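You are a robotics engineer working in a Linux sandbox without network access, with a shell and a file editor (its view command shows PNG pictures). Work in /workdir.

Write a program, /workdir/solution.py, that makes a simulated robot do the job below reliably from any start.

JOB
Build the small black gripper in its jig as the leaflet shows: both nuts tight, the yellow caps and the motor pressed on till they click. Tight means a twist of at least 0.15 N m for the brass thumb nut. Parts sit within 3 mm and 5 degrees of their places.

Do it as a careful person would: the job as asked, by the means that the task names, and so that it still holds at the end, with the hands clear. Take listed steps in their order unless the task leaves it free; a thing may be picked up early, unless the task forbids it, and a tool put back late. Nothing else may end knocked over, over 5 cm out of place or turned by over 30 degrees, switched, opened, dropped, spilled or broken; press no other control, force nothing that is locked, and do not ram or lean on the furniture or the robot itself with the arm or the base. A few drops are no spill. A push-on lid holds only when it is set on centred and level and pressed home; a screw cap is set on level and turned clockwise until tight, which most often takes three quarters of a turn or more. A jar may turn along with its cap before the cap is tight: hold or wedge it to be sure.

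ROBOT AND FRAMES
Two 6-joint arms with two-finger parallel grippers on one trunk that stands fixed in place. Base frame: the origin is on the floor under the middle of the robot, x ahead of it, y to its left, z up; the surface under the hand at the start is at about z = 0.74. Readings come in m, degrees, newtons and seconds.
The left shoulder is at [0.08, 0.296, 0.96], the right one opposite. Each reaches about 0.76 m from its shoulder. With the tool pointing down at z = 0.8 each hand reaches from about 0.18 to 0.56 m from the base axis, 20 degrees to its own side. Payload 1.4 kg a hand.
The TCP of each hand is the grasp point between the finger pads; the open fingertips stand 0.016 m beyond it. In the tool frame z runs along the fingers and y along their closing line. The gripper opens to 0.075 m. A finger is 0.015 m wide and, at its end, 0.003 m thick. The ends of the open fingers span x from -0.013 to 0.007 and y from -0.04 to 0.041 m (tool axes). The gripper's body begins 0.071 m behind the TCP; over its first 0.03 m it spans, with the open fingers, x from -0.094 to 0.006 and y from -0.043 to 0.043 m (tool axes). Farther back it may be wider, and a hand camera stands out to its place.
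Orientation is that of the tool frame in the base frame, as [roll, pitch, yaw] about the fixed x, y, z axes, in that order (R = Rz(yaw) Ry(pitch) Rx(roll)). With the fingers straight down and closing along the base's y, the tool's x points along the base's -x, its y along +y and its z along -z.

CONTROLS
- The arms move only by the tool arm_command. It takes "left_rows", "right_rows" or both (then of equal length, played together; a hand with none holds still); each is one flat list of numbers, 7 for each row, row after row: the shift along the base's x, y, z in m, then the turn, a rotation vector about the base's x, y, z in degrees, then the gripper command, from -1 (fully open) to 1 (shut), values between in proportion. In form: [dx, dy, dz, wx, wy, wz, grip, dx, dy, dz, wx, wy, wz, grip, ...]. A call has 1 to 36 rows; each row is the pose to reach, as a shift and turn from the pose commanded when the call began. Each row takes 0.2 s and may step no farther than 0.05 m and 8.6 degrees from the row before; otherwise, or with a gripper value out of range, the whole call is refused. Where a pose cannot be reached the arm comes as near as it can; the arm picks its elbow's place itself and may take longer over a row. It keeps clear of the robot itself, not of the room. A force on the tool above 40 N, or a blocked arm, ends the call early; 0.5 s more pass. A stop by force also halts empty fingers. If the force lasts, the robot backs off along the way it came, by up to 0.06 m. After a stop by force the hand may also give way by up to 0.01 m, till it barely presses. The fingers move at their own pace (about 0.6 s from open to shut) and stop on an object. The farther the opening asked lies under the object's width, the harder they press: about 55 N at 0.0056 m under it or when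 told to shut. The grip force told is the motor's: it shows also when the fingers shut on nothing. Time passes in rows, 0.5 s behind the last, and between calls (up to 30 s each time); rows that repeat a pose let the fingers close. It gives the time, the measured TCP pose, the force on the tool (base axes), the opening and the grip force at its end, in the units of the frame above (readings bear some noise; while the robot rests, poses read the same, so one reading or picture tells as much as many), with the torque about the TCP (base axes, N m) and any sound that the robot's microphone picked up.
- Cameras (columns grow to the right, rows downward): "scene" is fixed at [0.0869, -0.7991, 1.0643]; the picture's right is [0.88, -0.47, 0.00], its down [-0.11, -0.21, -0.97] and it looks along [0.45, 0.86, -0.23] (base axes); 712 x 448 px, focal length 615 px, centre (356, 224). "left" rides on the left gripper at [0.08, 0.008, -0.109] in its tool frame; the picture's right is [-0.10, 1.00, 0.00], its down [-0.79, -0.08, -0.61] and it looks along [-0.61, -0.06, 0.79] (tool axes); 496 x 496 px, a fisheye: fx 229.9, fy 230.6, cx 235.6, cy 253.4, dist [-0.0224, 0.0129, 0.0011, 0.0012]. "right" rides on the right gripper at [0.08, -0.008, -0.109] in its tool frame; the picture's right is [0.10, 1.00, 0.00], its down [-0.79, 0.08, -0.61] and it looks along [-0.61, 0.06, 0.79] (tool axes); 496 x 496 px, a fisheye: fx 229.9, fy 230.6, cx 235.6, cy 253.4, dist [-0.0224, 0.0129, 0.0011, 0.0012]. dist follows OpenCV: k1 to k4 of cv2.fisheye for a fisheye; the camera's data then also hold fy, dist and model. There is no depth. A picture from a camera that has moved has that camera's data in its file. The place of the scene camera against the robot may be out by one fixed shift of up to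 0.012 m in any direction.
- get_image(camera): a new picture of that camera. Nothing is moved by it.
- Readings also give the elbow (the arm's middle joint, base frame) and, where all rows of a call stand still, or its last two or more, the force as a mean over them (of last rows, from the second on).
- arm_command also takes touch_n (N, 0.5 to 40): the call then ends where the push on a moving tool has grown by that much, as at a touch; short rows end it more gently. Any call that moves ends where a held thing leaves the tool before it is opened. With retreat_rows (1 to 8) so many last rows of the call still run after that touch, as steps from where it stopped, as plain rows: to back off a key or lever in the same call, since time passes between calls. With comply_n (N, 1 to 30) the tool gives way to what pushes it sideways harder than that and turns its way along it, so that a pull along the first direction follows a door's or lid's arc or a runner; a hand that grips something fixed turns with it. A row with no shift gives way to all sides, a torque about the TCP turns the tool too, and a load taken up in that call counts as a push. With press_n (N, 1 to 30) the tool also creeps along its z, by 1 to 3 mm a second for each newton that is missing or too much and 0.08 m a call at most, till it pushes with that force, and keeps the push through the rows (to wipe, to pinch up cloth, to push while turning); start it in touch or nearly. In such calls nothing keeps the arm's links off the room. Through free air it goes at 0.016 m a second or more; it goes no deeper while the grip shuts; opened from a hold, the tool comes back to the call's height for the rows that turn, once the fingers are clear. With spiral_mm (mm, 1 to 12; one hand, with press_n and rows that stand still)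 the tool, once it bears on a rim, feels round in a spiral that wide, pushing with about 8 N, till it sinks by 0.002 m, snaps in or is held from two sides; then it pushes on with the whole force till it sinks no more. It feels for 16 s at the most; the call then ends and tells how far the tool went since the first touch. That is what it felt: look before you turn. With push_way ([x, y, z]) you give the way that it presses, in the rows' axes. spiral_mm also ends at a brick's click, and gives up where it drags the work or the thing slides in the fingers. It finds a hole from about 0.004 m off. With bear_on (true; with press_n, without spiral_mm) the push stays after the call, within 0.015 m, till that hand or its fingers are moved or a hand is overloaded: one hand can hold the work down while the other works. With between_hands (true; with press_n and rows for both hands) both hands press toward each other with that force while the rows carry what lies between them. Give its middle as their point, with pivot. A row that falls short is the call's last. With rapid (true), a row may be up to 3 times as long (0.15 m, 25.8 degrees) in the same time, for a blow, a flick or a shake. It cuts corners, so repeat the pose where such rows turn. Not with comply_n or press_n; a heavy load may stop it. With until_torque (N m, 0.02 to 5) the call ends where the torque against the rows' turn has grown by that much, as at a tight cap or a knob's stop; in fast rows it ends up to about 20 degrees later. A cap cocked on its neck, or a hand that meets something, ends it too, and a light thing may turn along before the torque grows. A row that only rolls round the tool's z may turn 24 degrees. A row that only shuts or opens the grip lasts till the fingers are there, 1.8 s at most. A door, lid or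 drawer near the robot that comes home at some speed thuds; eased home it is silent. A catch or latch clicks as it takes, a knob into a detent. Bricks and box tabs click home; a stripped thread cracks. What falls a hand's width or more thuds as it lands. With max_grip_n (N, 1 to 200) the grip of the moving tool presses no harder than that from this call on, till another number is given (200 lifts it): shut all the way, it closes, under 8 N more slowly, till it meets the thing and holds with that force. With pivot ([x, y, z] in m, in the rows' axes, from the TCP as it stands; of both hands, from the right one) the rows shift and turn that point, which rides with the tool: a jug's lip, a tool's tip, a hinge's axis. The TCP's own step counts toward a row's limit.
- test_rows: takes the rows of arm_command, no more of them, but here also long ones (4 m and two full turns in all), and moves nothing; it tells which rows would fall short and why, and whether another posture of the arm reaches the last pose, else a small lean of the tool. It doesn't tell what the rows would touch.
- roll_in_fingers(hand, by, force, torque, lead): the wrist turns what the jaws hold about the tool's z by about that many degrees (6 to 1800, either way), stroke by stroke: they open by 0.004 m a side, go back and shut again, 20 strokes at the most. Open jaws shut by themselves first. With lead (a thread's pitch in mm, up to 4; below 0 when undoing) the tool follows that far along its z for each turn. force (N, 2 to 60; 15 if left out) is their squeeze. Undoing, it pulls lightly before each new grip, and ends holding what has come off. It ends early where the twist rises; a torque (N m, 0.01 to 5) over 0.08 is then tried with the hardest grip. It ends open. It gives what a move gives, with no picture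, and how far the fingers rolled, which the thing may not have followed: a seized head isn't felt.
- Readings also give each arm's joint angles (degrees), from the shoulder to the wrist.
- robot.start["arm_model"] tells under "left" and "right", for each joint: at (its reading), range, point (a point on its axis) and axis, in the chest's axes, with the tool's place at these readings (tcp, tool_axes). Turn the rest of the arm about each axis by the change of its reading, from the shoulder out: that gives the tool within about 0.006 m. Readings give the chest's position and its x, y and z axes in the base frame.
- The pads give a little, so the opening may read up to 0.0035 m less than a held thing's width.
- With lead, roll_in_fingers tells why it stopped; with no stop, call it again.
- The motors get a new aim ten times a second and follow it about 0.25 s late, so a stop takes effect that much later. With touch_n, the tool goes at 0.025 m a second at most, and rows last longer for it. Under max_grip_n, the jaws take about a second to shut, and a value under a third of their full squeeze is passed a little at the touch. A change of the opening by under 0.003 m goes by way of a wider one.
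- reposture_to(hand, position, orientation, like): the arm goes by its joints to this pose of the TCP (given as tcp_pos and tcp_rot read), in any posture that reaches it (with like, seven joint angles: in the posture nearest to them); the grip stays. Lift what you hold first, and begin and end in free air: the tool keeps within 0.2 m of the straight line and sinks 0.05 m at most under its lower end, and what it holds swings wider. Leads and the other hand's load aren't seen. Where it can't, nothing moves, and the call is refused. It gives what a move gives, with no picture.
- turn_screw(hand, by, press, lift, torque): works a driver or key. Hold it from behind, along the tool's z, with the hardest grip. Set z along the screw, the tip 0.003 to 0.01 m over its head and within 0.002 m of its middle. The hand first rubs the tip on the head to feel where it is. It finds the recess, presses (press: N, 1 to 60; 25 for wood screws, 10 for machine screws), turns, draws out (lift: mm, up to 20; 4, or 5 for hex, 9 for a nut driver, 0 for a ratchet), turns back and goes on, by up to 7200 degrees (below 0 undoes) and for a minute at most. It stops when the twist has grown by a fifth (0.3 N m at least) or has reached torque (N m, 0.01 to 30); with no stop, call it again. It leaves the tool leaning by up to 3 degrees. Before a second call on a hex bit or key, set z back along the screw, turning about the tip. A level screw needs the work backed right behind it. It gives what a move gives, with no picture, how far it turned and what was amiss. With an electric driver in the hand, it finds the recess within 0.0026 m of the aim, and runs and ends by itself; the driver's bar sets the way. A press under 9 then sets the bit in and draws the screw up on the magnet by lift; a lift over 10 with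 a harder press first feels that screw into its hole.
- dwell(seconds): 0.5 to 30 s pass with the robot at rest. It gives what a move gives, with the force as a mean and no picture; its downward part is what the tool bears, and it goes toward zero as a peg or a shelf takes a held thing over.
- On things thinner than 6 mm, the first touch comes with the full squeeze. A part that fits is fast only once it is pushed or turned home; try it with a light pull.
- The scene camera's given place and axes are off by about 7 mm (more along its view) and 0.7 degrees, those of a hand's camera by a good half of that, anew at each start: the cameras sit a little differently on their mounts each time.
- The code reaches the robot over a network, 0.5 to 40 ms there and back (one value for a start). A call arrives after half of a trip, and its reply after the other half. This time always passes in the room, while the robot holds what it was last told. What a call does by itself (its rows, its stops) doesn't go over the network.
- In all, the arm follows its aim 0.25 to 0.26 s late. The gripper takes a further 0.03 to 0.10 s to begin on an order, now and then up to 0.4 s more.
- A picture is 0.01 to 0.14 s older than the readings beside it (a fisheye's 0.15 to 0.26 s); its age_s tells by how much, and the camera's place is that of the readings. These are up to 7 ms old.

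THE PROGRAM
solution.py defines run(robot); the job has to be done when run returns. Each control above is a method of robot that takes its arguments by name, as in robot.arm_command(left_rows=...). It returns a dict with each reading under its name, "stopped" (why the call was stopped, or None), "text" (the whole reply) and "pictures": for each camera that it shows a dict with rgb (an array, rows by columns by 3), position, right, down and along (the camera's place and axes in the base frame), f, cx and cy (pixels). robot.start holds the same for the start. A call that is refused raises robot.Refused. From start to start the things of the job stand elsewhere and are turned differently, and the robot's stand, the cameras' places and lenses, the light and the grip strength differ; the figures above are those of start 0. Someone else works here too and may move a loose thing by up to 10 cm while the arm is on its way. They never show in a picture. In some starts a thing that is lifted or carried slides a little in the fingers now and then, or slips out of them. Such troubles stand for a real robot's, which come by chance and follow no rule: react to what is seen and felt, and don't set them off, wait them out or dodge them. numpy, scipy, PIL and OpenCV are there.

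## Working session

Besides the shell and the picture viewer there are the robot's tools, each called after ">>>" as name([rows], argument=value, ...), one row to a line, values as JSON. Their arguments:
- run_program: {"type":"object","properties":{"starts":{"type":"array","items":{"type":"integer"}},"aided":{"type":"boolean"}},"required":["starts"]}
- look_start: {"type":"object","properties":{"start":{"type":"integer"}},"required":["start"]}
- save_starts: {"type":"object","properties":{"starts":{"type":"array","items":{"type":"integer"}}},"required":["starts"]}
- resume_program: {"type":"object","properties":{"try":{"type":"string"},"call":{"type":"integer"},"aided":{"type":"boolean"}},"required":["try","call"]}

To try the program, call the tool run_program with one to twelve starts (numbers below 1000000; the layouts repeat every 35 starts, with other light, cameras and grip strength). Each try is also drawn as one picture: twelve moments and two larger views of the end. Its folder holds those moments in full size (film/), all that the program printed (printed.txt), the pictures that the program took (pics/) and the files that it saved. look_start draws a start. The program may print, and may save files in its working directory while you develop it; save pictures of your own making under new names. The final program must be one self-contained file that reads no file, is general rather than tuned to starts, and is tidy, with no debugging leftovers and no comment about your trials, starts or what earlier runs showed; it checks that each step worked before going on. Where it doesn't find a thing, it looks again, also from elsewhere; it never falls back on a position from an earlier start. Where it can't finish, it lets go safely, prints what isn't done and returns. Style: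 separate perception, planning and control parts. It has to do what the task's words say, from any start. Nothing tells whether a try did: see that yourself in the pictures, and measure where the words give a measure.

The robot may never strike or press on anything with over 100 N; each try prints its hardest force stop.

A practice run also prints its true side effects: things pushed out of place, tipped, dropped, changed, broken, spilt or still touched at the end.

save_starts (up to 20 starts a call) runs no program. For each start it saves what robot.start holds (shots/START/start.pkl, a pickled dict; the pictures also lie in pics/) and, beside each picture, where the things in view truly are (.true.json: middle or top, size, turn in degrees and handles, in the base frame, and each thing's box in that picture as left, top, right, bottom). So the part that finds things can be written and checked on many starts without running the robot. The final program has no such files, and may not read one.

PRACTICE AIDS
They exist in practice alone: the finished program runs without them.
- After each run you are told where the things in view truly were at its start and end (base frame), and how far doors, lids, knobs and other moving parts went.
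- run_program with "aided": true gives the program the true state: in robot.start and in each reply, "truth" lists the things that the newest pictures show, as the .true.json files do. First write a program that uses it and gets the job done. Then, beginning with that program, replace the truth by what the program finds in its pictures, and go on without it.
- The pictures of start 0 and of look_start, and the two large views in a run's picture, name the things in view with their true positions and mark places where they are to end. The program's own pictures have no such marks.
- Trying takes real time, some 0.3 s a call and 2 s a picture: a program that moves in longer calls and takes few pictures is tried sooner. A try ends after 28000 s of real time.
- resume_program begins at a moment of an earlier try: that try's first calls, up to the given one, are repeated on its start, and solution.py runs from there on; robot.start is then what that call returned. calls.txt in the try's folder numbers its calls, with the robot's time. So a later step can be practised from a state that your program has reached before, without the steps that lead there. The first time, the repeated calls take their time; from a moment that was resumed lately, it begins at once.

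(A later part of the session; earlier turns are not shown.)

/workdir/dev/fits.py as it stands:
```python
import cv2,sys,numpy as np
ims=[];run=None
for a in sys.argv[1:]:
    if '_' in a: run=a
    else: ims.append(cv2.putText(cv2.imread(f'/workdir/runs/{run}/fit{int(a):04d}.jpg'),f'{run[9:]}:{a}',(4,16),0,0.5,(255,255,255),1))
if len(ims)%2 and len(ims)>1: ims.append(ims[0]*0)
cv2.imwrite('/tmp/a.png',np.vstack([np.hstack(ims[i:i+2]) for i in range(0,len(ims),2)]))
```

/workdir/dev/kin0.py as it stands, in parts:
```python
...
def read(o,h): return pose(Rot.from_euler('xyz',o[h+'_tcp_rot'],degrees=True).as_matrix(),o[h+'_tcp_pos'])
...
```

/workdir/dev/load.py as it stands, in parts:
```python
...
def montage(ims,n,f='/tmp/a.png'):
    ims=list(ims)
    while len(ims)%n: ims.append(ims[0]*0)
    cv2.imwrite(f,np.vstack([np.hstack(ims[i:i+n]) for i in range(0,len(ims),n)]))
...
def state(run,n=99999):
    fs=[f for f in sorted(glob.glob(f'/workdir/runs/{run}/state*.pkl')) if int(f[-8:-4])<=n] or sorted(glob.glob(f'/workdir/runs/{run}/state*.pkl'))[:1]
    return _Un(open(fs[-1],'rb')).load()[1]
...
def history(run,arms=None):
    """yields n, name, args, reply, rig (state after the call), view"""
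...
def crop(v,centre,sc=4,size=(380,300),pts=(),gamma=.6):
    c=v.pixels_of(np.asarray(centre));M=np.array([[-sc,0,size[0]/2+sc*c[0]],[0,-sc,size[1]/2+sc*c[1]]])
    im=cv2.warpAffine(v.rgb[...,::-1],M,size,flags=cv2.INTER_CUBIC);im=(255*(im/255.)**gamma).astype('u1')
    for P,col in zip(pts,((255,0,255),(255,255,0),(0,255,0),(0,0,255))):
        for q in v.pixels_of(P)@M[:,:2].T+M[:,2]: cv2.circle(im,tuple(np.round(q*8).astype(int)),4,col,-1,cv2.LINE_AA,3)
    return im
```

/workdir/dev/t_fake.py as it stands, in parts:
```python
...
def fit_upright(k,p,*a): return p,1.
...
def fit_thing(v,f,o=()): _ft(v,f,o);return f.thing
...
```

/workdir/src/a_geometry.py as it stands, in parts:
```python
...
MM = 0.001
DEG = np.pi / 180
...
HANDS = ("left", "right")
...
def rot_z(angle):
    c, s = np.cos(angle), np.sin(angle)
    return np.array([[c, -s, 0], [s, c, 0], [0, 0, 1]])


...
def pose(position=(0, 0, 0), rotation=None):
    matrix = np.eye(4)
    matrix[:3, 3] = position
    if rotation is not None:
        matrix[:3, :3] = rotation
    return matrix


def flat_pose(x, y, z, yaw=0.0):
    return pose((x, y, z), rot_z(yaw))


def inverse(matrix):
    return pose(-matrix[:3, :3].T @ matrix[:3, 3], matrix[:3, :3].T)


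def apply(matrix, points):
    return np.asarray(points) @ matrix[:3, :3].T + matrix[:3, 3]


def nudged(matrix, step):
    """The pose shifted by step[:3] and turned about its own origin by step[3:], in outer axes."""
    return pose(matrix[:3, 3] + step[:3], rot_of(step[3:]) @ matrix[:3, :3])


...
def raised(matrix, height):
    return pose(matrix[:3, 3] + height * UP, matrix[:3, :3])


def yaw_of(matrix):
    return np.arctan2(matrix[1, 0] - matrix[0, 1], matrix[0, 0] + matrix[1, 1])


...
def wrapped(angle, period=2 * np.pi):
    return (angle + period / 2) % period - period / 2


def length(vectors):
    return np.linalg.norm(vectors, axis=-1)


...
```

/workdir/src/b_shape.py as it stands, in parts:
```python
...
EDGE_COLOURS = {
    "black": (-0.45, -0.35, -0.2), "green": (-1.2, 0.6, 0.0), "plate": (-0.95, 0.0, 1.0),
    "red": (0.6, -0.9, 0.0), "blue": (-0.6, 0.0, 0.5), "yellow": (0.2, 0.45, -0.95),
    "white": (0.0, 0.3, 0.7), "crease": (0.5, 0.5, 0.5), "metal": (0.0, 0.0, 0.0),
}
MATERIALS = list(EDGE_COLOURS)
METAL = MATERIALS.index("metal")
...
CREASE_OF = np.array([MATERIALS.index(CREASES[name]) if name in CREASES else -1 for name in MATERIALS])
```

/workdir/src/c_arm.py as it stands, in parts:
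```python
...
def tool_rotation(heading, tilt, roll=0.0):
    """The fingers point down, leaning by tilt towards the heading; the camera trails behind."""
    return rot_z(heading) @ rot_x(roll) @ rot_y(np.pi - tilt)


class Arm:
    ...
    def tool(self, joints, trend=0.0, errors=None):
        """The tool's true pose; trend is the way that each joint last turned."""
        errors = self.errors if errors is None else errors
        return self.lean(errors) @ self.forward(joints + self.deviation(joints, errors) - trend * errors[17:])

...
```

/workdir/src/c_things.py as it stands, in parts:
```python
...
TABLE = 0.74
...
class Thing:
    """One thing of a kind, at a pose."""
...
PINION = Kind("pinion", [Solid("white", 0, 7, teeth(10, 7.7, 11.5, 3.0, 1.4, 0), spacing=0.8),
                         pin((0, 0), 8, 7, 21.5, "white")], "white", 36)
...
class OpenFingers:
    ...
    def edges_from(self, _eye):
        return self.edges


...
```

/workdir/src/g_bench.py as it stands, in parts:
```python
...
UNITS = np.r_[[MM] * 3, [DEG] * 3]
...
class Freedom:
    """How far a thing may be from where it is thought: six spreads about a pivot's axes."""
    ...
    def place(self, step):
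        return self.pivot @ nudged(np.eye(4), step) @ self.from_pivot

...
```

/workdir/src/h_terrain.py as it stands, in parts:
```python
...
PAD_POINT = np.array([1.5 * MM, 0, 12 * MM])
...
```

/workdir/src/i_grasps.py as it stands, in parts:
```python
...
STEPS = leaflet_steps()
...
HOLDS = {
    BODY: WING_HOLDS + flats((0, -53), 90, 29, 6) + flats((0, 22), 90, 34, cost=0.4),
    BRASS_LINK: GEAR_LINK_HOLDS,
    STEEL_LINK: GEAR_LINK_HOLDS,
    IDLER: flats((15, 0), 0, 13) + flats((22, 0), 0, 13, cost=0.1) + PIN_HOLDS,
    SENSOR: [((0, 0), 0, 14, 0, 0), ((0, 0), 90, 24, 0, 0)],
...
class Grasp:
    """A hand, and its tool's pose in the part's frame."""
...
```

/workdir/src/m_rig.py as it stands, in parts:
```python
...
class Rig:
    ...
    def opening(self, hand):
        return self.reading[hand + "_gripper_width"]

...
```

View /tmp/a.png

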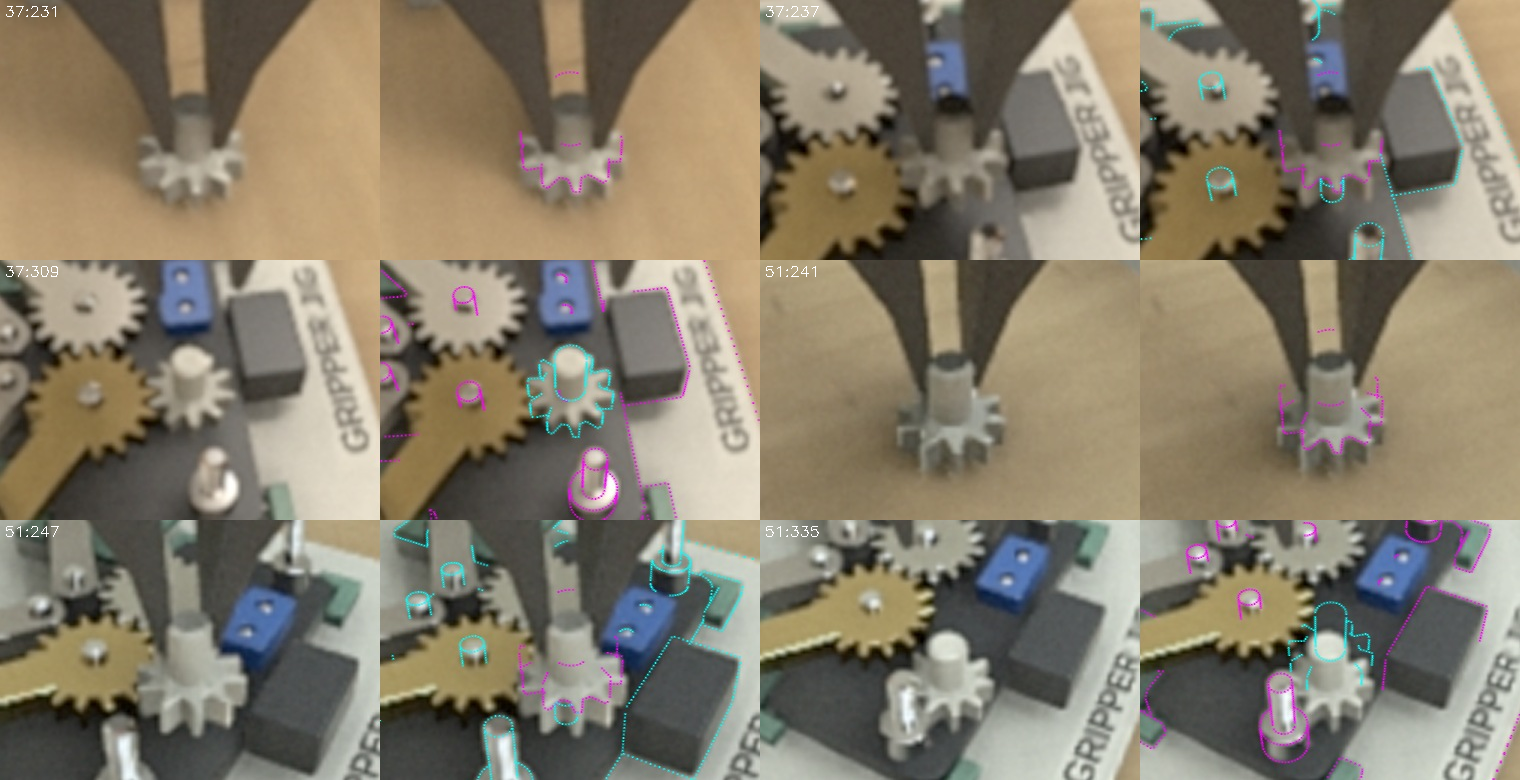

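```bash
cd /workdir && cat >> dev/load.py <<'EOF'
def lines(run,word):
    return [(int(l.split()[0]),l.split(None,1)[1].strip()) for l in open(f'/workdir/runs/{run}/log.txt') if len(l.split())>1 and l.split()[0].isdigit() and l.split(None,1)[1].startswith(word)]
def true_of(o,kind,near):
    T=[t for t in o['truth'] if kind.name.split()[-1] in t['name'].split()[-1] and (kind.name.split()[0] in t['name'])]
    return min(T,key=lambda t:length(np.array(t['centre'])-near)) if T else None
EOF
python - <<'EOF'
exec(open('/workdir/dev/load.py').read())
for s in (0,36,37,38,39,42,43,47,50,51,52,54):
    run=f'024_start{s}';n0,l=lines(run,'== pinion')[-1];hand=l.split()[2];out=[]
    for n,name,k,o,rig,v in history(run):
        if v is not None and n>n0:
            t=true_of(o,PINION,0);c=np.array(t['centre']);R=rot_z(yaw_of(rig.tool(hand)@pose(rotation=tool_rotation(0,float(l.split()[4])*DEG).T)))
            if not out: c0=c;y0=t['yaw']
            out.append(1)
            if len(out)==2: print(s,l[10:26],'moved',R.T@(c-c0)/MM,t['yaw']-y0,t['tilt'],'rel',(R.T@(c-apply(rig.tool(hand),PAD_POINT))/MM).round(),[x for x in lines(run,'shut') if x[0]==n][0][1][:80]);break
EOF
```

```text
0 left 8.00 10.00  moved [ 0.18 -1.4   0.  ] 0.0 1 rel [-1. -1. -5.] shut 7.60 [-0.3 -0.0 -0.7 -0.0 -0.0  0.2] [-0.3 -0.4 -0.5 -0.1  0.0  1.5] 0.44 T
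36 left 8.00 0.00 T moved [0. 0. 0.] 0.0 0 rel [-2.  6. -4.] shut 7.70 [-0.6  0.0 -0.3  0.0  0.0 -0.1] [ 0.8 -0.5 -0.3 -0.0 -0.1  1.8] 0.49 T
37 left 8.00 10.00  moved [-0.14  0.99  0.  ] 0.0 0 rel [12.  5. -5.] shut 7.50 [ 0.0  0.0  0.3 -0.0 -0.3  0.1] [ 4.3 -0.4  0.5 -0.0 -0.4  1.1] 0.52 T
38 left 8.00 10.00  moved [ 0.14 -0.99  0.  ] 0.0 0 rel [ 9. -2. -3.] shut 7.30 [ 1.0  0.0  1.8  0.0 -0.2 -0.1] [ 6.1 -0.2  2.2 -0.0 -0.3  0.4] 0.44 T
39 left 8.00 10.00  moved [-0.09 -1.    0.  ] 0.0 0 rel [-1. -3. -3.] shut 7.60 [ 1.6  0.0  1.5  0.0 -0.2 -0.3] [ 3.6 -0.5  1.7 -0.1 -0.3  0.6] 0.49 T
42 left 8.00 10.00  moved [0. 0. 0.] 0.0 0 rel [ 3. -8. -5.] shut 7.30 [ 0.4 -0.0 -1.0 -0.0  0.1  0.2] [ 4.8 -0.5 -0.7 -0.1  0.0  1.5] 0.45 T
43 left 8.00 10.00  moved [0. 0. 0.] 0.0 0 rel [-5. -0. -3.] shut 7.50 [ 0.1 -0.0  1.1  0.0 -0.1  0.0] [ 4.9 -0.4  1.5 -0.0 -0.2  2.3] 0.53 T
47 left 8.00 10.00  moved [-0.39  1.36  0.  ] 0.0 0 rel [ 6. -6. -4.] shut 7.30 [0.6 0.0 0.5 0.0 0.0 0.0] [ 0.1 -0.3  0.5 -0.1  0.1  1.6] 0.44 TRUE [ 
50 left 8.00 17.00  moved [ 0.95 -0.32  0.  ] 0.0 1 rel [ 1. -0. -3.] shut 7.60 [ 0.3 -0.0  0.7 -0.0 -0.3  0.2] [ 5.9 -0.3  1.1 -0.0 -0.3  2.1] 0.51 T
51 left 8.00 17.00  moved [0.54 1.31 0.  ] 0.0 1 rel [-11. -11.  -5.] shut 7.30 [-1.0  0.0 -0.1 -0.0  0.2  0.0] [-0.0 -0.7  0.1 -0.1  0.2  0.9] 0.42 T
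52 left 8.00 30.00  moved [0.16 0.99 3.  ] 0.0 1 rel [-4. -2. -2.] shut 7.60 [-0.4 -0.0  0.4 -0.0 -0.3  0.5] [-3.3 -0.1  0.9  0.0 -0.3 -0.7] 0.51 T
54 right 8.00 10.00 moved [0. 0. 0.] -1.0 0 rel [ 1.  7. -3.] shut 7.40 [ 2.5 -0.0  1.8 -0.0 -0.3  0.2] [ 3.2  0.9  1.9  0.0 -0.3  0.7] 0.46 T
```

```bash
cd /workdir && sed -n 75,190p src/b_shape.py && sed -n 1,20p src/c_things.py | grep -v "^$" | head -3; grep -n "EDGE_COLOURS" -A6 src/*.py | head -14; cat > /tmp/hv.py <<'EOF'
exec(open('/workdir/dev/load.py').read())
ims=[]
for s in (0,37,38,42,43,50,51,52):
    run=f'024_start{s}';n0,l=lines(run,'== pinion')[-1];b=state(run,n0)
    p=[p for p in b.loose if p.kind is PINION][0].place
    if s==51: p=flat_pose(.2886,.0904,TABLE)
    for n,name,k,o,rig,v in history(run):
        if v is not None and n>n0:
            p=raised(p,TABLE-p[2,3]);q,sup=fit_upright(PINION,p,[v],5*MM,.7*MM);e=PINION.shape.edges_from(apply(inverse(q),v.camera[:3,3]))
            ims.append(crop(v,apply(q,PINION.shape.middle),6,(380,330),[apply(q,e.points)],gamma=1));break
montage(ims,4)
EOF
python /tmp/hv.py
```

```text
    CELL = 0.25 * MM

    def __init__(self, solids):
        self.solids = solids
        corners = np.vstack([solid.outline for solid in solids])
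        self.low = np.r_[corners.min(0) - 1, min(solid.bottom for solid in solids)] * MM
        self.high = np.r_[corners.max(0) + 1, max(solid.top for solid in solids)] * MM
        self.middle = (self.low + self.high) / 2
        self.radius = length(corners * MM - self.middle[:2]).max()
        self._sample_edges()
        self._draw_heights()
        self.roof, self.sole = self._top_points(3), self._top_points(10) * (1, 1, 0)

    def _sample_edges(self):
        """Each sample has the normals of the two faces that meet in it."""
        rows = []
        for solid in self.solids:
            if solid.material is None:
                continue
            material = MATERIALS.index(solid.material)
            for loop in solid.loops():
                sides = np.roll(loop, -1, 0) - loop
                ends = np.cumsum(length(sides))
                along = np.c_[unit(sides), np.zeros(len(loop))]
                normals = np.cross(along, UP)
                count = round(ends[-1] / solid.spacing)
                for distance in (np.arange(count) + 0.5) * ends[-1] / count:
                    i = np.searchsorted(ends, distance)
                    x, y = loop[i] + sides[i] - (ends[i] - distance) * along[i, :2]
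                    rows.append((x, y, solid.top, *along[i], *normals[i], *UP, material))
                    rows.append((x, y, solid.bottom, *along[i], *normals[i], *-UP, material))
                for i in np.flatnonzero(np.cross(np.roll(along, 1, 0), along)[:, 2] > 0):
                    for z in np.arange(solid.bottom + 1, solid.top - 0.9, solid.spacing):
                        rows.append((*loop[i], z, *UP, *normals[i - 1], *normals[i], material))
        rows = np.array(rows)
        self.points, self.tangents = rows[:, :3] * MM, rows[:, 3:6]
        self.faces, self.materials = (rows[:, 6:9], rows[:, 9:12]), rows[:, 12].astype(int)

    def _draw_heights(self):
        size = np.ceil((self.high - self.low)[:2] / self.CELL).astype(int) + 1
        self.heights = np.full(size, self.low[2] - MM, np.float32)
        for solid in sorted(self.solids, key=lambda solid: solid.top):
            mask = np.zeros(size, np.uint8)
            loops = [(loop * MM - self.low[:2])[:, ::-1] / self.CELL for loop in solid.loops()]
            cv2.fillPoly(mask, [np.round(loop).astype(np.int32) for loop in loops], 1)
            self.heights[cv2.erode(mask, np.ones((3, 3))) > 0] = solid.top * MM

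    def _top_points(self, stride):
        heights = self.heights[::stride, ::stride]
        covered = heights > self.low[2]
        return np.c_[self.low[:2] + np.argwhere(covered) * stride * self.CELL, heights[covered]]

    def height_at(self, points):
        cells = np.round((points[..., :2] - self.low[:2]) / self.CELL).astype(int)
        cells = np.clip(cells, 0, np.array(self.heights.shape) - 1)
        return self.heights[cells[..., 0], cells[..., 1]]

    def edges_from(self, eye):
        """The outlines, and the creases round the top faces, that are turned to the eye."""
        first, second = (np.sum((eye - self.points) * face, 1) > 0 for face in self.faces)
        crease = first & second & (self.faces[1][:, 2] > 0.5)
        outward = np.where(crease[:, None], self.faces[0] - UP, self.faces[0] + self.faces[1])
        materials = np.where(crease, CREASE_OF[self.materials], self.materials)
        edges = Edges(self.points, self.tangents, outward, materials)
        edges = edges[((first != second) | crease) & (materials >= 0)]
        return edges[~self.hides(edges.points + 0.3 * MM * unit(self._lift(edges)), eye)]

    @staticmethod
    def _lift(edges):
        return np.c_[edges.outward[:, :2], np.abs(edges.outward[:, 2])]

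    def hides(self, points, eye):
        """Which of the points (in this thing's frame) are hidden behind it from the eye."""
        rays = eye - points + 1e-9
        bounds = np.sort([(self.low - points) / rays, (self.high - points) / rays], axis=0)
        enter = np.maximum(bounds[0].max(1), 0.6 * MM / length(rays))
        leave = np.minimum(bounds[1].min(1), 1.0)
        hidden = leave > enter
        if hidden.any():
            span = (leave - enter)[hidden]
            steps = np.linspace(0, 1, int(np.clip((span * length(rays[hidden])).max() / MM, 2, 70)))
            way = points[hidden, None] + (enter[hidden, None] + span[:, None] * steps)[..., None] * rays[hidden, None]
            hidden[hidden] = (self.height_at(way) - 0.2 * MM > way[..., 2]).any(1)
        return hidden


class Hulls:
    """Convex bodies that stand in a camera's way."""

    def __init__(self, corner_sets, margin):
        self.planes = [np.unique(ConvexHull(corners).equations.round(6), axis=0) for corners in corner_sets]
        self.margin = margin

    def hides(self, points, eye):
        hidden = np.zeros(len(points), bool)
        for planes in self.planes:
            start = points @ planes[:, :3].T + planes[:, 3] - self.margin
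            rate = (eye - points) @ planes[:, :3].T + 1e-12
            enter = np.where(rate < 0, -start / rate, 0).max(1)
            leave = np.where(rate > 0, -start / rate, 1).min(1)
            hidden |= np.maximum(enter, 0) < np.minimum(leave, 1)
        return hidden


# For each material, the mix of red, green and blue that falls on leaving it. Bare metal
# mirrors its surroundings, so any change of colour counts there.
EDGE_COLOURS = {
    "black": (-0.45, -0.35, -0.2), "green": (-1.2, 0.6, 0.0), "plate": (-0.95, 0.0, 1.0),
    "red": (0.6, -0.9, 0.0), "blue": (-0.6, 0.0, 0.5), "yellow": (0.2, 0.45, -0.95),
    "white": (0.0, 0.3, 0.7), "crease": (0.5, 0.5, 0.5), "metal": (0.0, 0.0, 0.0),
}
MATERIALS = list(EDGE_COLOURS)
METAL = MATERIALS.index("metal")
CREASES = {"plate": "crease", "red": "crease", "blue": "crease", "yellow": "metal", "metal": "metal"}
CREASE_OF = np.array([MATERIALS.index(CREASES[name]) if name in CREASES else -1 for name in MATERIALS])

def pin(centre, diameter, bottom, top, material="metal"):
    return Solid(material, bottom, top, circle(centre, diameter), spacing=0.8)
def both_sides(solids):
src/b_shape.py:181:EDGE_COLOURS = {
src/b_shape.py-182-    "black": (-0.45, -0.35, -0.2), "green": (-1.2, 0.6, 0.0), "plate": (-0.95, 0.0, 1.0),
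src/b_shape.py-183-    "red": (0.6, -0.9, 0.0), "blue": (-0.6, 0.0, 0.5), "yellow": (0.2, 0.45, -0.95),
src/b_shape.py-184-    "white": (0.0, 0.3, 0.7), "crease": (0.5, 0.5, 0.5), "metal": (0.0, 0.0, 0.0),
src/b_shape.py-185-}
src/b_shape.py:186:MATERIALS = list(EDGE_COLOURS)
src/b_shape.py-187-METAL = MATERIALS.index("metal")
src/b_shape.py-188-CREASES = {"plate": "crease", "red": "crease", "blue": "crease", "yellow": "metal", "metal": "metal"}
src/b_shape.py-189-CREASE_OF = np.array([MATERIALS.index(CREASES[name]) if name in CREASES else -1 for name in MATERIALS])
src/b_shape.py-190-
--
src/d_vision.py:66:        colours = np.array(list(EDGE_COLOURS.values()), np.float32)[materials]
src/d_vision.py-67-        strength = np.einsum("nkc,nc->nk", fall, colours)
src/d_vision.py-68-        metal = materials == METAL
```

View /tmp/a.png

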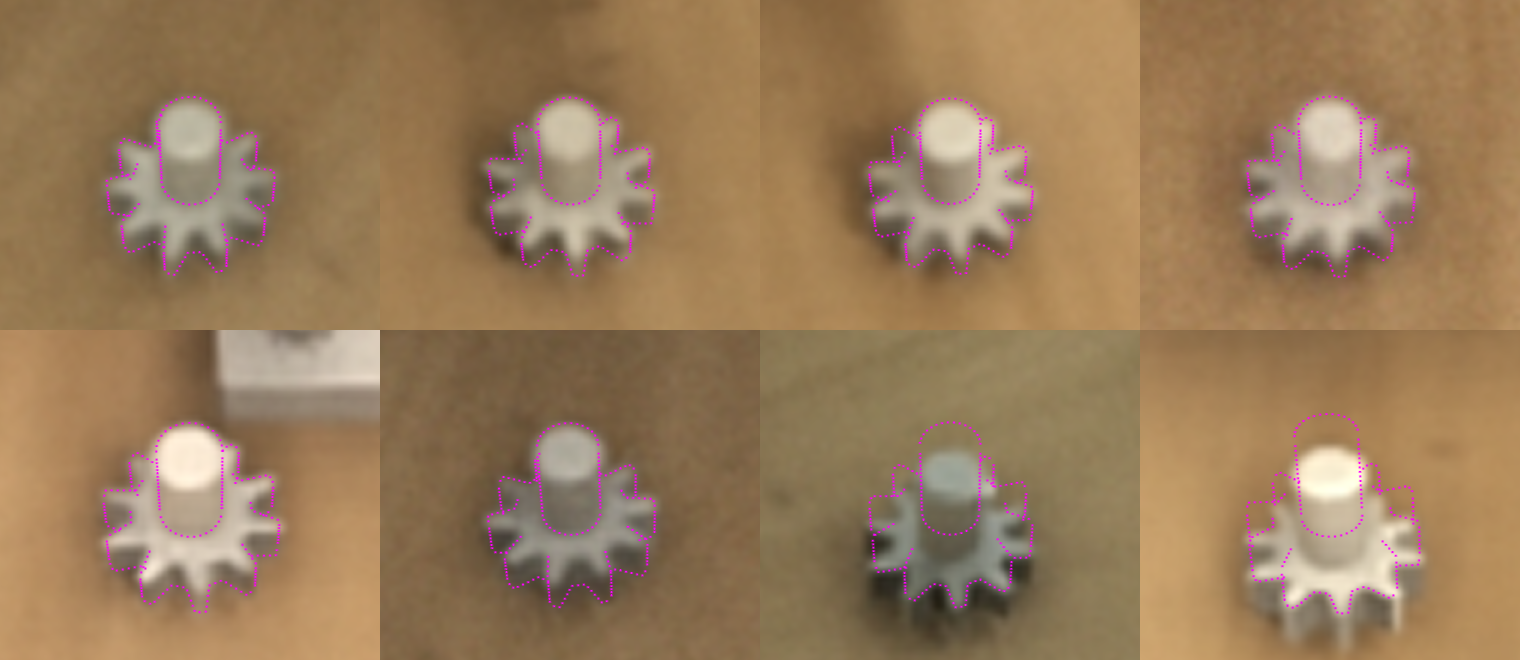

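```bash
cd /workdir && cat > dev/mkset.py <<'EOF'
# collects hover / shut / watch / seated views of every final carry, with a reference pose from the truth
exec(open('/workdir/dev/load.py').read())
import os,re
for run in [os.path.basename(d) for a in sys.argv[1:] for d in sorted(glob.glob(f'/workdir/runs/{a}*'))]:
    marks={n:l for w in('hover','shut','watch','seated') for n,l in lines(run,w)};heads=lines(run,'==');out=[]
    for n,name,k,o,rig,v in history(run):
        if v is not None and n in marks:
            h=[l for m,l in heads if m<n][-1];m=re.match(r'== (.*) (left|right) ([\d.]+) (-?[\d.]+) (\w+)',h)
            v.rgb=v.rgb.copy()
            out.append(dict(run=run,n=n,what=marks[n].split()[0],label=m[1],hand=v.arm.hand,width=float(m[3]),tilt=float(m[4]),view=v,tool=rig.tool(v.arm.hand),truth=o['truth'],line=marks[n]))
    pickle.dump(out,open(f'/tmp/set_{run}.pkl','wb'));print(run,len(out),end='; ')
EOF
python dev/mkset.py 024
cat >> dev/load.py <<'EOF'
def records(pat,test=lambda r:True):
    for f in sorted(glob.glob(f'/tmp/set_{pat}*.pkl')):
        for r in pickle.load(open(f,'rb')):
            if test(r): yield r
def true_pose(t,kind): return flat_pose(*t['centre'],t['yaw']*DEG)@pose(-kind.shape.middle)
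def edge_pts(kind,q,v): return apply(q,kind.shape.edges_from(apply(inverse(q),v.camera[:3,3])).points)
EOF
cat > /tmp/hv.py <<'EOF'
exec(open('/workdir/dev/load.py').read())
R=list(records('024',lambda r:r['label']=='pinion' and r['what'] in('hover','shut','watch') and not(r['run'][-2:]=='51' and r['n']<232)))
W=MATERIALS.index('white');rng=np.random.default_rng(0)
for name,cr,col in (('old',-1,(0,.3,.7)),('crease',MATERIALS.index('crease'),(0,.3,.7)),('white',W,(0,.3,.7)),('blue',MATERIALS.index('crease'),(-.5,0,1.2)),('metal',MATERIALS.index('crease'),None)):
    CREASE_OF[W]=cr
    if col: EDGE_COLOURS['white']=col
    else: PINION.shape.materials[:]=METAL
    res={'hover':[],'shut':[],'watch':[]}
    for r in R:
        v=r['view'];t=true_of(r,PINION,0);g=Grasp(r['hand'],HOLDS[PINION][0],r['tilt']*DEG);p=r['tool']@inverse(g.tool);Rz=rot_z(yaw_of(p))
        if r['what']=='hover':
            p=flat_pose(*p[:2,3],TABLE,t['yaw']*DEG)
            F=[fit_upright(PINION,nudged(p,np.r_[Rz@(d,0,0),0,0,0]*MM),[v],5*MM,.7*MM) for d in(-5,0,5)]
            a=[(Rz.T@(q[:3,3]-p[:3,3]))[0]/MM for q,s in F]
        else:
            p=p@flat_pose(0,0,0,wrapped(t['yaw']*DEG-yaw_of(p),36*DEG))
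            F=[fit_thing(v,Freedom(Thing(PINION,nudged(p,np.r_[Rz@(d,0,0),0,0,0]*MM)),np.array([1.5,.5,.4,.4,.5,4])*UNITS,pose(p[:3,3],Rz))) for d in(-2,0,2)]
            a=[(Rz.T@(q.place[:3,3]-p[:3,3]))[0]/MM for q in F];F=[(q.place,q.score) for q in F]
        res[r['what']].append((np.ptp(a),a[1],F[1][1],wrapped(yaw_of(F[1][0])/DEG-t['yaw'],36)))
    print(name,*['%s split %d ahead %.1f±%.1f sup %.2f yaw %.1f±%.1f |'%(k,(np.array(x)[:,0]>1.5).sum(),np.mean(x,0)[1],np.std(x,0)[1],np.mean(x,0)[2],np.mean(x,0)[3],np.std(x,0)[3]) for k,x in res.items()])
EOF
python /tmp/hv.py
```

```text
024_start0 92; 024_start36 102; 024_start37 95; 024_start38 69; 024_start39 69; 024_start42 97; 024_start43 40; 024_start47 96; 024_start50 104; 024_start51 116; 024_start52 98; 024_start54 106; old hover split 6 ahead 1.2±2.6 sup 0.43 yaw 0.0±1.4 | shut split 5 ahead 1.2±2.2 sup 0.44 yaw 0.5±1.6 | watch split 8 ahead -0.6±1.3 sup 0.51 yaw 0.3±1.0 |
crease hover split 2 ahead -0.4±1.7 sup 0.49 yaw 0.0±1.2 | shut split 1 ahead -0.6±1.3 sup 0.44 yaw -0.1±1.0 | watch split 2 ahead -0.8±1.3 sup 0.50 yaw 0.6±1.2 |
white hover split 1 ahead -0.4±1.7 sup 0.48 yaw 0.0±1.2 | shut split 1 ahead -0.3±1.2 sup 0.43 yaw 0.0±1.0 | watch split 2 ahead -0.8±1.3 sup 0.48 yaw 0.5±1.2 |
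blue hover split 1 ahead -0.4±1.7 sup 0.52 yaw -0.0±1.2 | shut split 1 ahead -0.6±1.3 sup 0.49 yaw 0.0±1.1 | watch split 2 ahead -0.8±1.3 sup 0.45 yaw 0.9±1.4 |
metal hover split 1 ahead -0.5±1.7 sup 0.68 yaw 0.1±1.1 | shut split 1 ahead -0.6±1.4 sup 0.67 yaw 0.4±1.0 | watch split 2 ahead -0.8±1.3 sup 0.59 yaw 0.5±1.0 |
```

```bash
cd /workdir && sed -i 's/"blue": "crease", "yellow": "metal"/"blue": "crease", "white": "white", "yellow": "metal"/' src/b_shape.py && cat > dev/pk <<'EOF'
#!/bin/bash
W=170 dev/st $1 "$2" | grep -v "hover\|floor" | awk '/ stir [0-9]/{gsub(/[][]/,""); if(++c<'${3:-7}') printf "(%s %s %s y%s) ", $6,$7,$8,$11; next} / peck /{next} {c=0;print}'
EOF
chmod +x dev/pk; for s in 50 54; do dev/pk 024_start$s "right finger"; done; python - <<'EOF'
exec(open('/workdir/dev/load.py').read())
for r in records('024_start5[04]',lambda r:r['label']=='right finger' and r['what']=='watch'):
    print(r['n'],[(t['name'][:5],t['yaw']) for t in r['truth'] if 'link' in t['name'] and t['yaw']<0 or 'body' in t['name']],end=' ')
EOF
```

```text
361 == right finger right 14.80 24.00 True 1.29
370 shut 14.30 [-1.1 0 0 0 0 0] [.6 .4 -.3 .2 .4 -.7] .55 TRUE [-.3 .6 .8 -1.0 0]
374 watch [.8 .4 -.6 .2 .5 -.5] .59 TRUE [-1.0 -2.1 1.1 -1.1 1.0] seat [.3 -1.1 -.3] cam [.5 .3 .2]
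376 watch [1.0 .5 -.5 .2 .7 -.5] .55 TRUE [-.9 -2.9 1.0 -1.1 1.0] seat [.4 -1.2 -.7] cam [1.3 .8 .5]
(1.6 1.9 14.9 y.1) (2.0 1.3 14.8 y.1) (2.4 .9 17.2 y0) (1.6 .8 14.7 y.1) (1.6 .8 14.4 y.1) (1.8 1.7 17.3 y.2) 474 setback the part does not go on
480 set [.7 -.3 -4.7 -.2 -.1 -.1] 14.10
484 == right finger right 14.80 30.00 True 1.54
492 shut 14.30 [-2.0 0 0 0 -.1 0] [-.1 .2 -.3 0 .2 1.7] .54 TRUE [-.7 -.4 .4 -1.0 0]
496 watch [.3 .3 -.6 .1 .2 1.7] .58 TRUE [-.9 -2.4 1.3 -1.2 0] seat [1.5 -.2 2.9] cam [.5 .2 .3]
498 watch [.4 .3 -.6 .1 .2 1.7] .57 TRUE [-1.1 -1.5 1.4 -1.1 1.0] seat [1.4 -.2 2.6] cam [.3 1.8 .2]
(2.3 1.7 17.4 y.2) (2.8 1.7 17.1 y0) (3.4 1.9 17.5 y.1) (2.6 1.1 17.4 y.1) (2.1 1.9 17.0 y.2) (2.3 .4 17.3 y-.2) 596 setback the part does not go on
602 set [.3 -.1 -4.4 -.1 -.2 0] 14.10
606 == right finger right 14.80 35.00 True 1.82
614 shut 14.30 [-1.8 0 .1 0 .2 0] [-.4 .3 -.3 0 .4 1.5] .50 TRUE [-1.2 -.5 .4 -.9 0]
618 watch [-.1 .4 -.5 .1 .5 1.5] .57 TRUE [-.8 -2.1 1.0 -.8 0] seat [.2 1.0 1.3] cam [.9 .7 .1]
620 watch [-.1 .4 -.5 .1 .6 1.3] .55 TRUE [-.5 -1.4 1.0 -.3 0] seat [.2 .9 .9] cam [.7 1.8 .4]
(-.5 .5 5.4 y0) 623 stir -1.00 1.50 1.00 [1.0 .9 -1.1 0 -.1 .2]
628 seated [.3 .1 .7 -.3 1.0 1.3] .51 TRUE [.5 -1.1 .2 .1 0]
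335 == right finger right 6.00 40.00 False 5.49
345 shut 5.00 [1.1 0 -.5 0 0 0] [-.4 .4 .1 -.2 -.3 .5] .69 TRUE [11.3 15.6 .1 1.1 0]
349 set [-1.8 -2.1 -4.5 -.6 .5 0] 5.00
353 == right finger right 14.80 17.00 True 1.14
361 shut 14.10 [-.4 0 0 0 0 0] [.1 .4 .1 0 -.3 1.4] .50 TRUE [-1.2 5.2 .1 1.3 0]
365 watch [.1 .5 .1 0 -.4 1.5] .55 TRUE [.2 13.6 1.0 1.3 0] seat [1.1 -1.3 1.6] cam [-.2 .6 .8]
367 watch [.1 .6 0 0 -.6 1.3] .51 TRUE [.7 13.4 .2 1.3 0] seat [1.0 -1.1 1.9] cam [-.4 .4 -.5]
(1.9 .2 16.6 y-.2) (3.2 .9 16.6 y.1) (1.1 .3 16.4 y.1) (.2 1.1 14.0 y-.1) (-.2 .8 13.8 y.1) (1.5 0 16.2 y0) 465 setback the part does not go on
471 set [-.8 -1.0 -4.7 -.2 .3 .1] 14.10
475 == right finger right 14.80 24.00 True 1.29
483 shut 14.10 [-1.0 0 .4 0 .2 0] [-.4 .5 .3 .1 .2 -.3] .48 TRUE [-.7 4.6 .1 1.5 0]
487 watch [-.3 .4 .1 .3 0 -.4] .50 TRUE [.5 13.7 .3 1.5 0] seat [.3 -.2 1.4] cam [.2 .5 .1]
489 watch [-.3 .6 .2 .2 0 -.1] .51 TRUE [.9 13.0 .3 1.0 0] seat [.3 -.4 0] cam [.4 .4 -.3]
(1.2 .9 14.6 y0) (.9 .5 9.1 y-.2) 496 stir -1.00 1.50 1.00 [1.1 .5 -1.4 .1 0 0]
501 seated [.4 -.1 0 -.5 1.0 .9] .53 TRUE [1.0 13.7 .2 1.5 0]
374 [('gripp', -90.0), ('idler', -50.0), ('steel', -55.0)] 376 [('gripp', -90.0), ('idler', -50.0), ('steel', -55.0)] 496 [('gripp', -91.0), ('idler', -48.0), ('steel', -60.0)] 498 [('gripp', -91.0), ('idler', -48.0), ('steel', -60.0)] 618 [('gripp', -90.0), ('idler', -49.0), ('steel', -50.0)] 620 [('gripp', -90.0), ('idler', -49.0), ('steel', -50.0)] 365 [('gripp', -90.0), ('idler', -48.0), ('steel', -56.0)] 367 [('gripp', -90.0), ('idler', -48.0), ('steel', -56.0)] 487 [('gripp', -90.0), ('idler', -48.0), ('steel', -54.0)] 489 [('gripp', -90.0), ('idler', -48.0), ('steel', -54.0)] 
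```

```bash
cd /workdir && python - <<'EOF'
exec(open('/workdir/dev/load.py').read())
import re
last=None
for r in records('024',lambda r:r['what']=='seated' and r['label'] in('left gear link','right gear link','right idler link','pinion','left finger','right finger')):
    if r['run']!=last: last=r['run'];print('\n'+last[9:],end=': ')
    T={t['name'][:5]:t for t in r['truth']}
    print(''.join(w[0] for w in r['label'].split()),*['%d%s'%(T[k]['yaw'],'^%d'%T[k]['tilt'] if T[k]['tilt']>0 else '') for k in('brass','steel') if k in T and T[k]['centre'][2]>0.76],end=' ')
    if 'gear' in r['label']: print('(w%d t%d seen z%s y%s)'%(r['width'],r['tilt'],*np.array(re.findall(r'-?[\d.]+',r['line']))[[2,5]]),end=' ')
EOF
echo; dev/pk 024_start54 "right gear link"; dev/pk 024_start50 "right gear link"; dev/pk 024_start39 "left finger"
```

```text
0: lgl (w13 t0 seen z2.4 y-1.1) rgl -50 (w13 t17 seen z0.9 y0.6) ril -51 p -51 lf -51 rf -49 
36: lgl (w13 t17 seen z0.4 y-1.0) rgl -50 (w13 t0 seen z-0.1 y-0.1) ril -50 p -50 lf -50 rf -51 
37: lgl (w13 t17 seen z0.5 y-0.6) rgl -49 (w13 t24 seen z0.4 y0.7) ril -49 p -50 lf -50 rf -51 
38: lgl (w34 t10 seen z0.7 y-0.1) rgl -50 (w13 t0 seen z0.0 y0.4) ril -50 p -51 lf -51 rf -50 
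39: lgl (w13 t10 seen z-1.0 y5.3) rgl -50^8 (w13 t10 seen z4.8 y0.4) ril -51^8 p -52^8 lf -52^8 rf -51 
42: lgl (w13 t10 seen z-0.3 y4.2) rgl -51 (w13 t10 seen z1.3 y0.0) ril -50 p -51 lf -51 rf -51 
43: lgl 50 (w13 t24 seen z0.6 y-0.6) rgl -51 (w13 t40 seen z0.6 y-0.0) ril -51 p -52 
47: lgl (w34 t17 seen z0.9 y-0.6) rgl -50 (w13 t24 seen z0.9 y0.1) ril -51 p -50 lf -50 rf -51 
50: lgl (w13 t30 seen z1.3 y-0.6) rgl -61^3 (w13 t40 seen z-1.6 y1.5) ril -57^3 p -56^3 lf -55^3 rf -50 
51: lgl (w34 t30 seen z0.5 y-0.6) rgl -50 (w13 t30 seen z0.4 y1.1) ril -49 p -50 lf -50 rf -50 
52: lgl (w13 t-10 seen z0.7 y-1.7) rgl -50 (w13 t24 seen z0.9 y0.3) ril 50 -50 p -50 lf -50 rf -52 
54: lgl (w13 t24 seen z0.9 y-0.4) rgl -60^3 (w13 t0 seen z0.8 y4.4) ril -57^3 p -57^3 lf -56^3 rf -49 
114 == right gear link right 13.00 .00 True 1.63
122 shut 12.20 [.8 0 .4 0 -.2 0] [.6 .3 .3 .2 -.8 -.1] .67 TRUE [5.8 12.3 .7 2.5 0]
126 watch [.5 .3 .3 .4 -1.1 -.1] .71 TRUE [-.2 12.3 -.3 1.5 0] seat [-.7 .8 -1.4] cam [-2.0 .3 .3]
128 watch [.6 .3 .1 .3 -1.5 -.2] .67 TRUE [-.3 12.9 .2 2.0 1.0] seat [-.7 .9 -1.5] cam [-1.7 .9 -.5]
(-1.3 -.5 3.9 y-.2) 131 stir -1.00 1.50 1.00 [-.3 -.4 1.1 -.1 .2 -.2]
136 seated [-1.1 -1.3 .8 -.6 .9 4.4] .40 TRUE [-1.6 10.4 2.5 -8.9 3.0]
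113 == right gear link left 13.00 40.00 True 2.20
122 shut 12.00 [-1.1 0 -.1 0 .2 0] [-3.5 .1 .9 -.3 -.1 -.7] .57 TRUE [-2.2 -1.4 -1.7 -.3 0]
126 watch [-3.3 -.1 .9 -.4 -.4 -.6] .56 TRUE [.2 -2.6 -.8 -.3 1.0] seat [-1.1 .9 -1.9] cam [-.8 .6 .4]
128 watch [-3.3 0 1.1 -.3 -.5 -.5] .56 TRUE [.6 -3.2 -.4 -.2 1.0] seat [-.6 .9 -1.5] cam [-.4 .1 .5]
(4.0 -2.2 13.5 y-.4) (-.4 .5 5.2 y-.2) 135 stir -1.00 1.50 1.00 [1.1 -1.1 4.6 -.2 0 .1]
136 stir -1.00 3 1.00 [-1.2 -1.0 2.8 -.1 .2 -.9]
137 stir -1.00 5 1.00 [-.4 -.6 2.7 -.1 .3 -.6]
138 stir -1.00 8 1.00 [-.8 .1 1.5 .2 .5 -.1]
143 seated [.5 -.3 -1.6 -1.2 -1.4 1.5] .32 TRUE [-2.7 -3.5 2.5 -11.3 3.0]
322 == left finger left 14.80 10.00 True 1.00
330 shut 14.30 [-.4 0 .1 0 -.1 0] [-.1 -.5 .1 0 -.3 -.3] .59 TRUE [-1.3 -4.5 .1 .1 0]
334 watch [.2 -.5 -.1 0 1.4 -.7] .41 TRUE [-3.7 -4.4 -.5 -.2 3.0] seat [-.7 .6 -1.5] cam [0 .2 .2]
336 watch [.1 -.6 -.1 0 1.4 -.6] .47 TRUE [-3.3 -4.4 .1 0 1.0] seat [.9 1.0 1.4] cam [.1 -.6 .2]
(-1.4 -.6 5.6 y0) 339 stir -1.00 1.50 1.00 [.7 -.5 2.1 -.1 -.3 -.1]
340 stir -1.00 3 1.00 [.8 .3 1.5 0 -.3 -.6]
345 seated [.6 .1 2.7 1.5 1.5 -1.1] .40 TRUE [-3.3 -5.7 1.2 -.7 3.0]
```

```bash
cd /workdir && python dev/fits.py 024_start54 128 136 024_start50 143 024_start39 $(dev/st 024_start39 "left gear link" | awk '/seated/{print $1}') $(dev/st 024_start39 "right gear link" | awk '/seated/{print $1}') 024_start42 $(dev/st 024_start42 "left gear link" | awk '/seated/{print $1}'); python - <<'EOF'
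exec(open('/workdir/dev/load.py').read())
for run,a,c in (('024_start54',129,135),('024_start50',137,142)):
  b=state(run,a)
  for n,name,k,o,rig,v in history(run):
    if a<=n<=c:
        h=[h for h in HANDS if h+'_rows' in k][0];T=inverse(b.jig.place@STEPS['right gear link'].seat)@rig.tool(h);print(n,apply(T,PAD_POINT)/MM,'%.1f'%(rig.opening(h)/MM),o[h+'_wrist_force'],end=' | ')
    if n>c: break
  print()
EOF
```

```text
129 [31.34  1.46 21.84] 12.2 [0.3, 0.0, -0.3] | 130 [30.94 -0.06  8.36] 12.2 [8.4, 3.3, -1.0] | 131 [31.02 -0.74  5.71] 12.2 [2.5, 0.9, 1.0] | 132 [30.91 -0.86  5.71] 12.2 [1.3, 0.9, 0.2] | 133 [31.43 -3.79  6.24] 19.0 [0.2, -0.2, 0.6] | 134 [32.49 -1.97 26.92] 19.0 [-4.3, -2.1, -0.8] | 135 [32.74 -1.23 65.68] 19.0 [-1.5, -0.9, -0.5] | 
137 [32.   -1.98  7.23] 12.0 [-0.7, 1.4, 6.1] | 138 [31.17 -1.86  5.82] 12.0 [-2.4, 3.2, 8.3] | 139 [31.6  -1.33  7.88] 12.0 [-1.3, 1.1, -0.1] | 140 [32.17 -3.99  8.32] 18.9 [0.4, -0.8, 0.0] | 141 [34.95 -3.55 24.51] 18.9 [-0.2, -0.4, -0.6] | 142 [36.46 -3.36 60.03] 18.9 [0.8, -0.1, -1.3] | 
```

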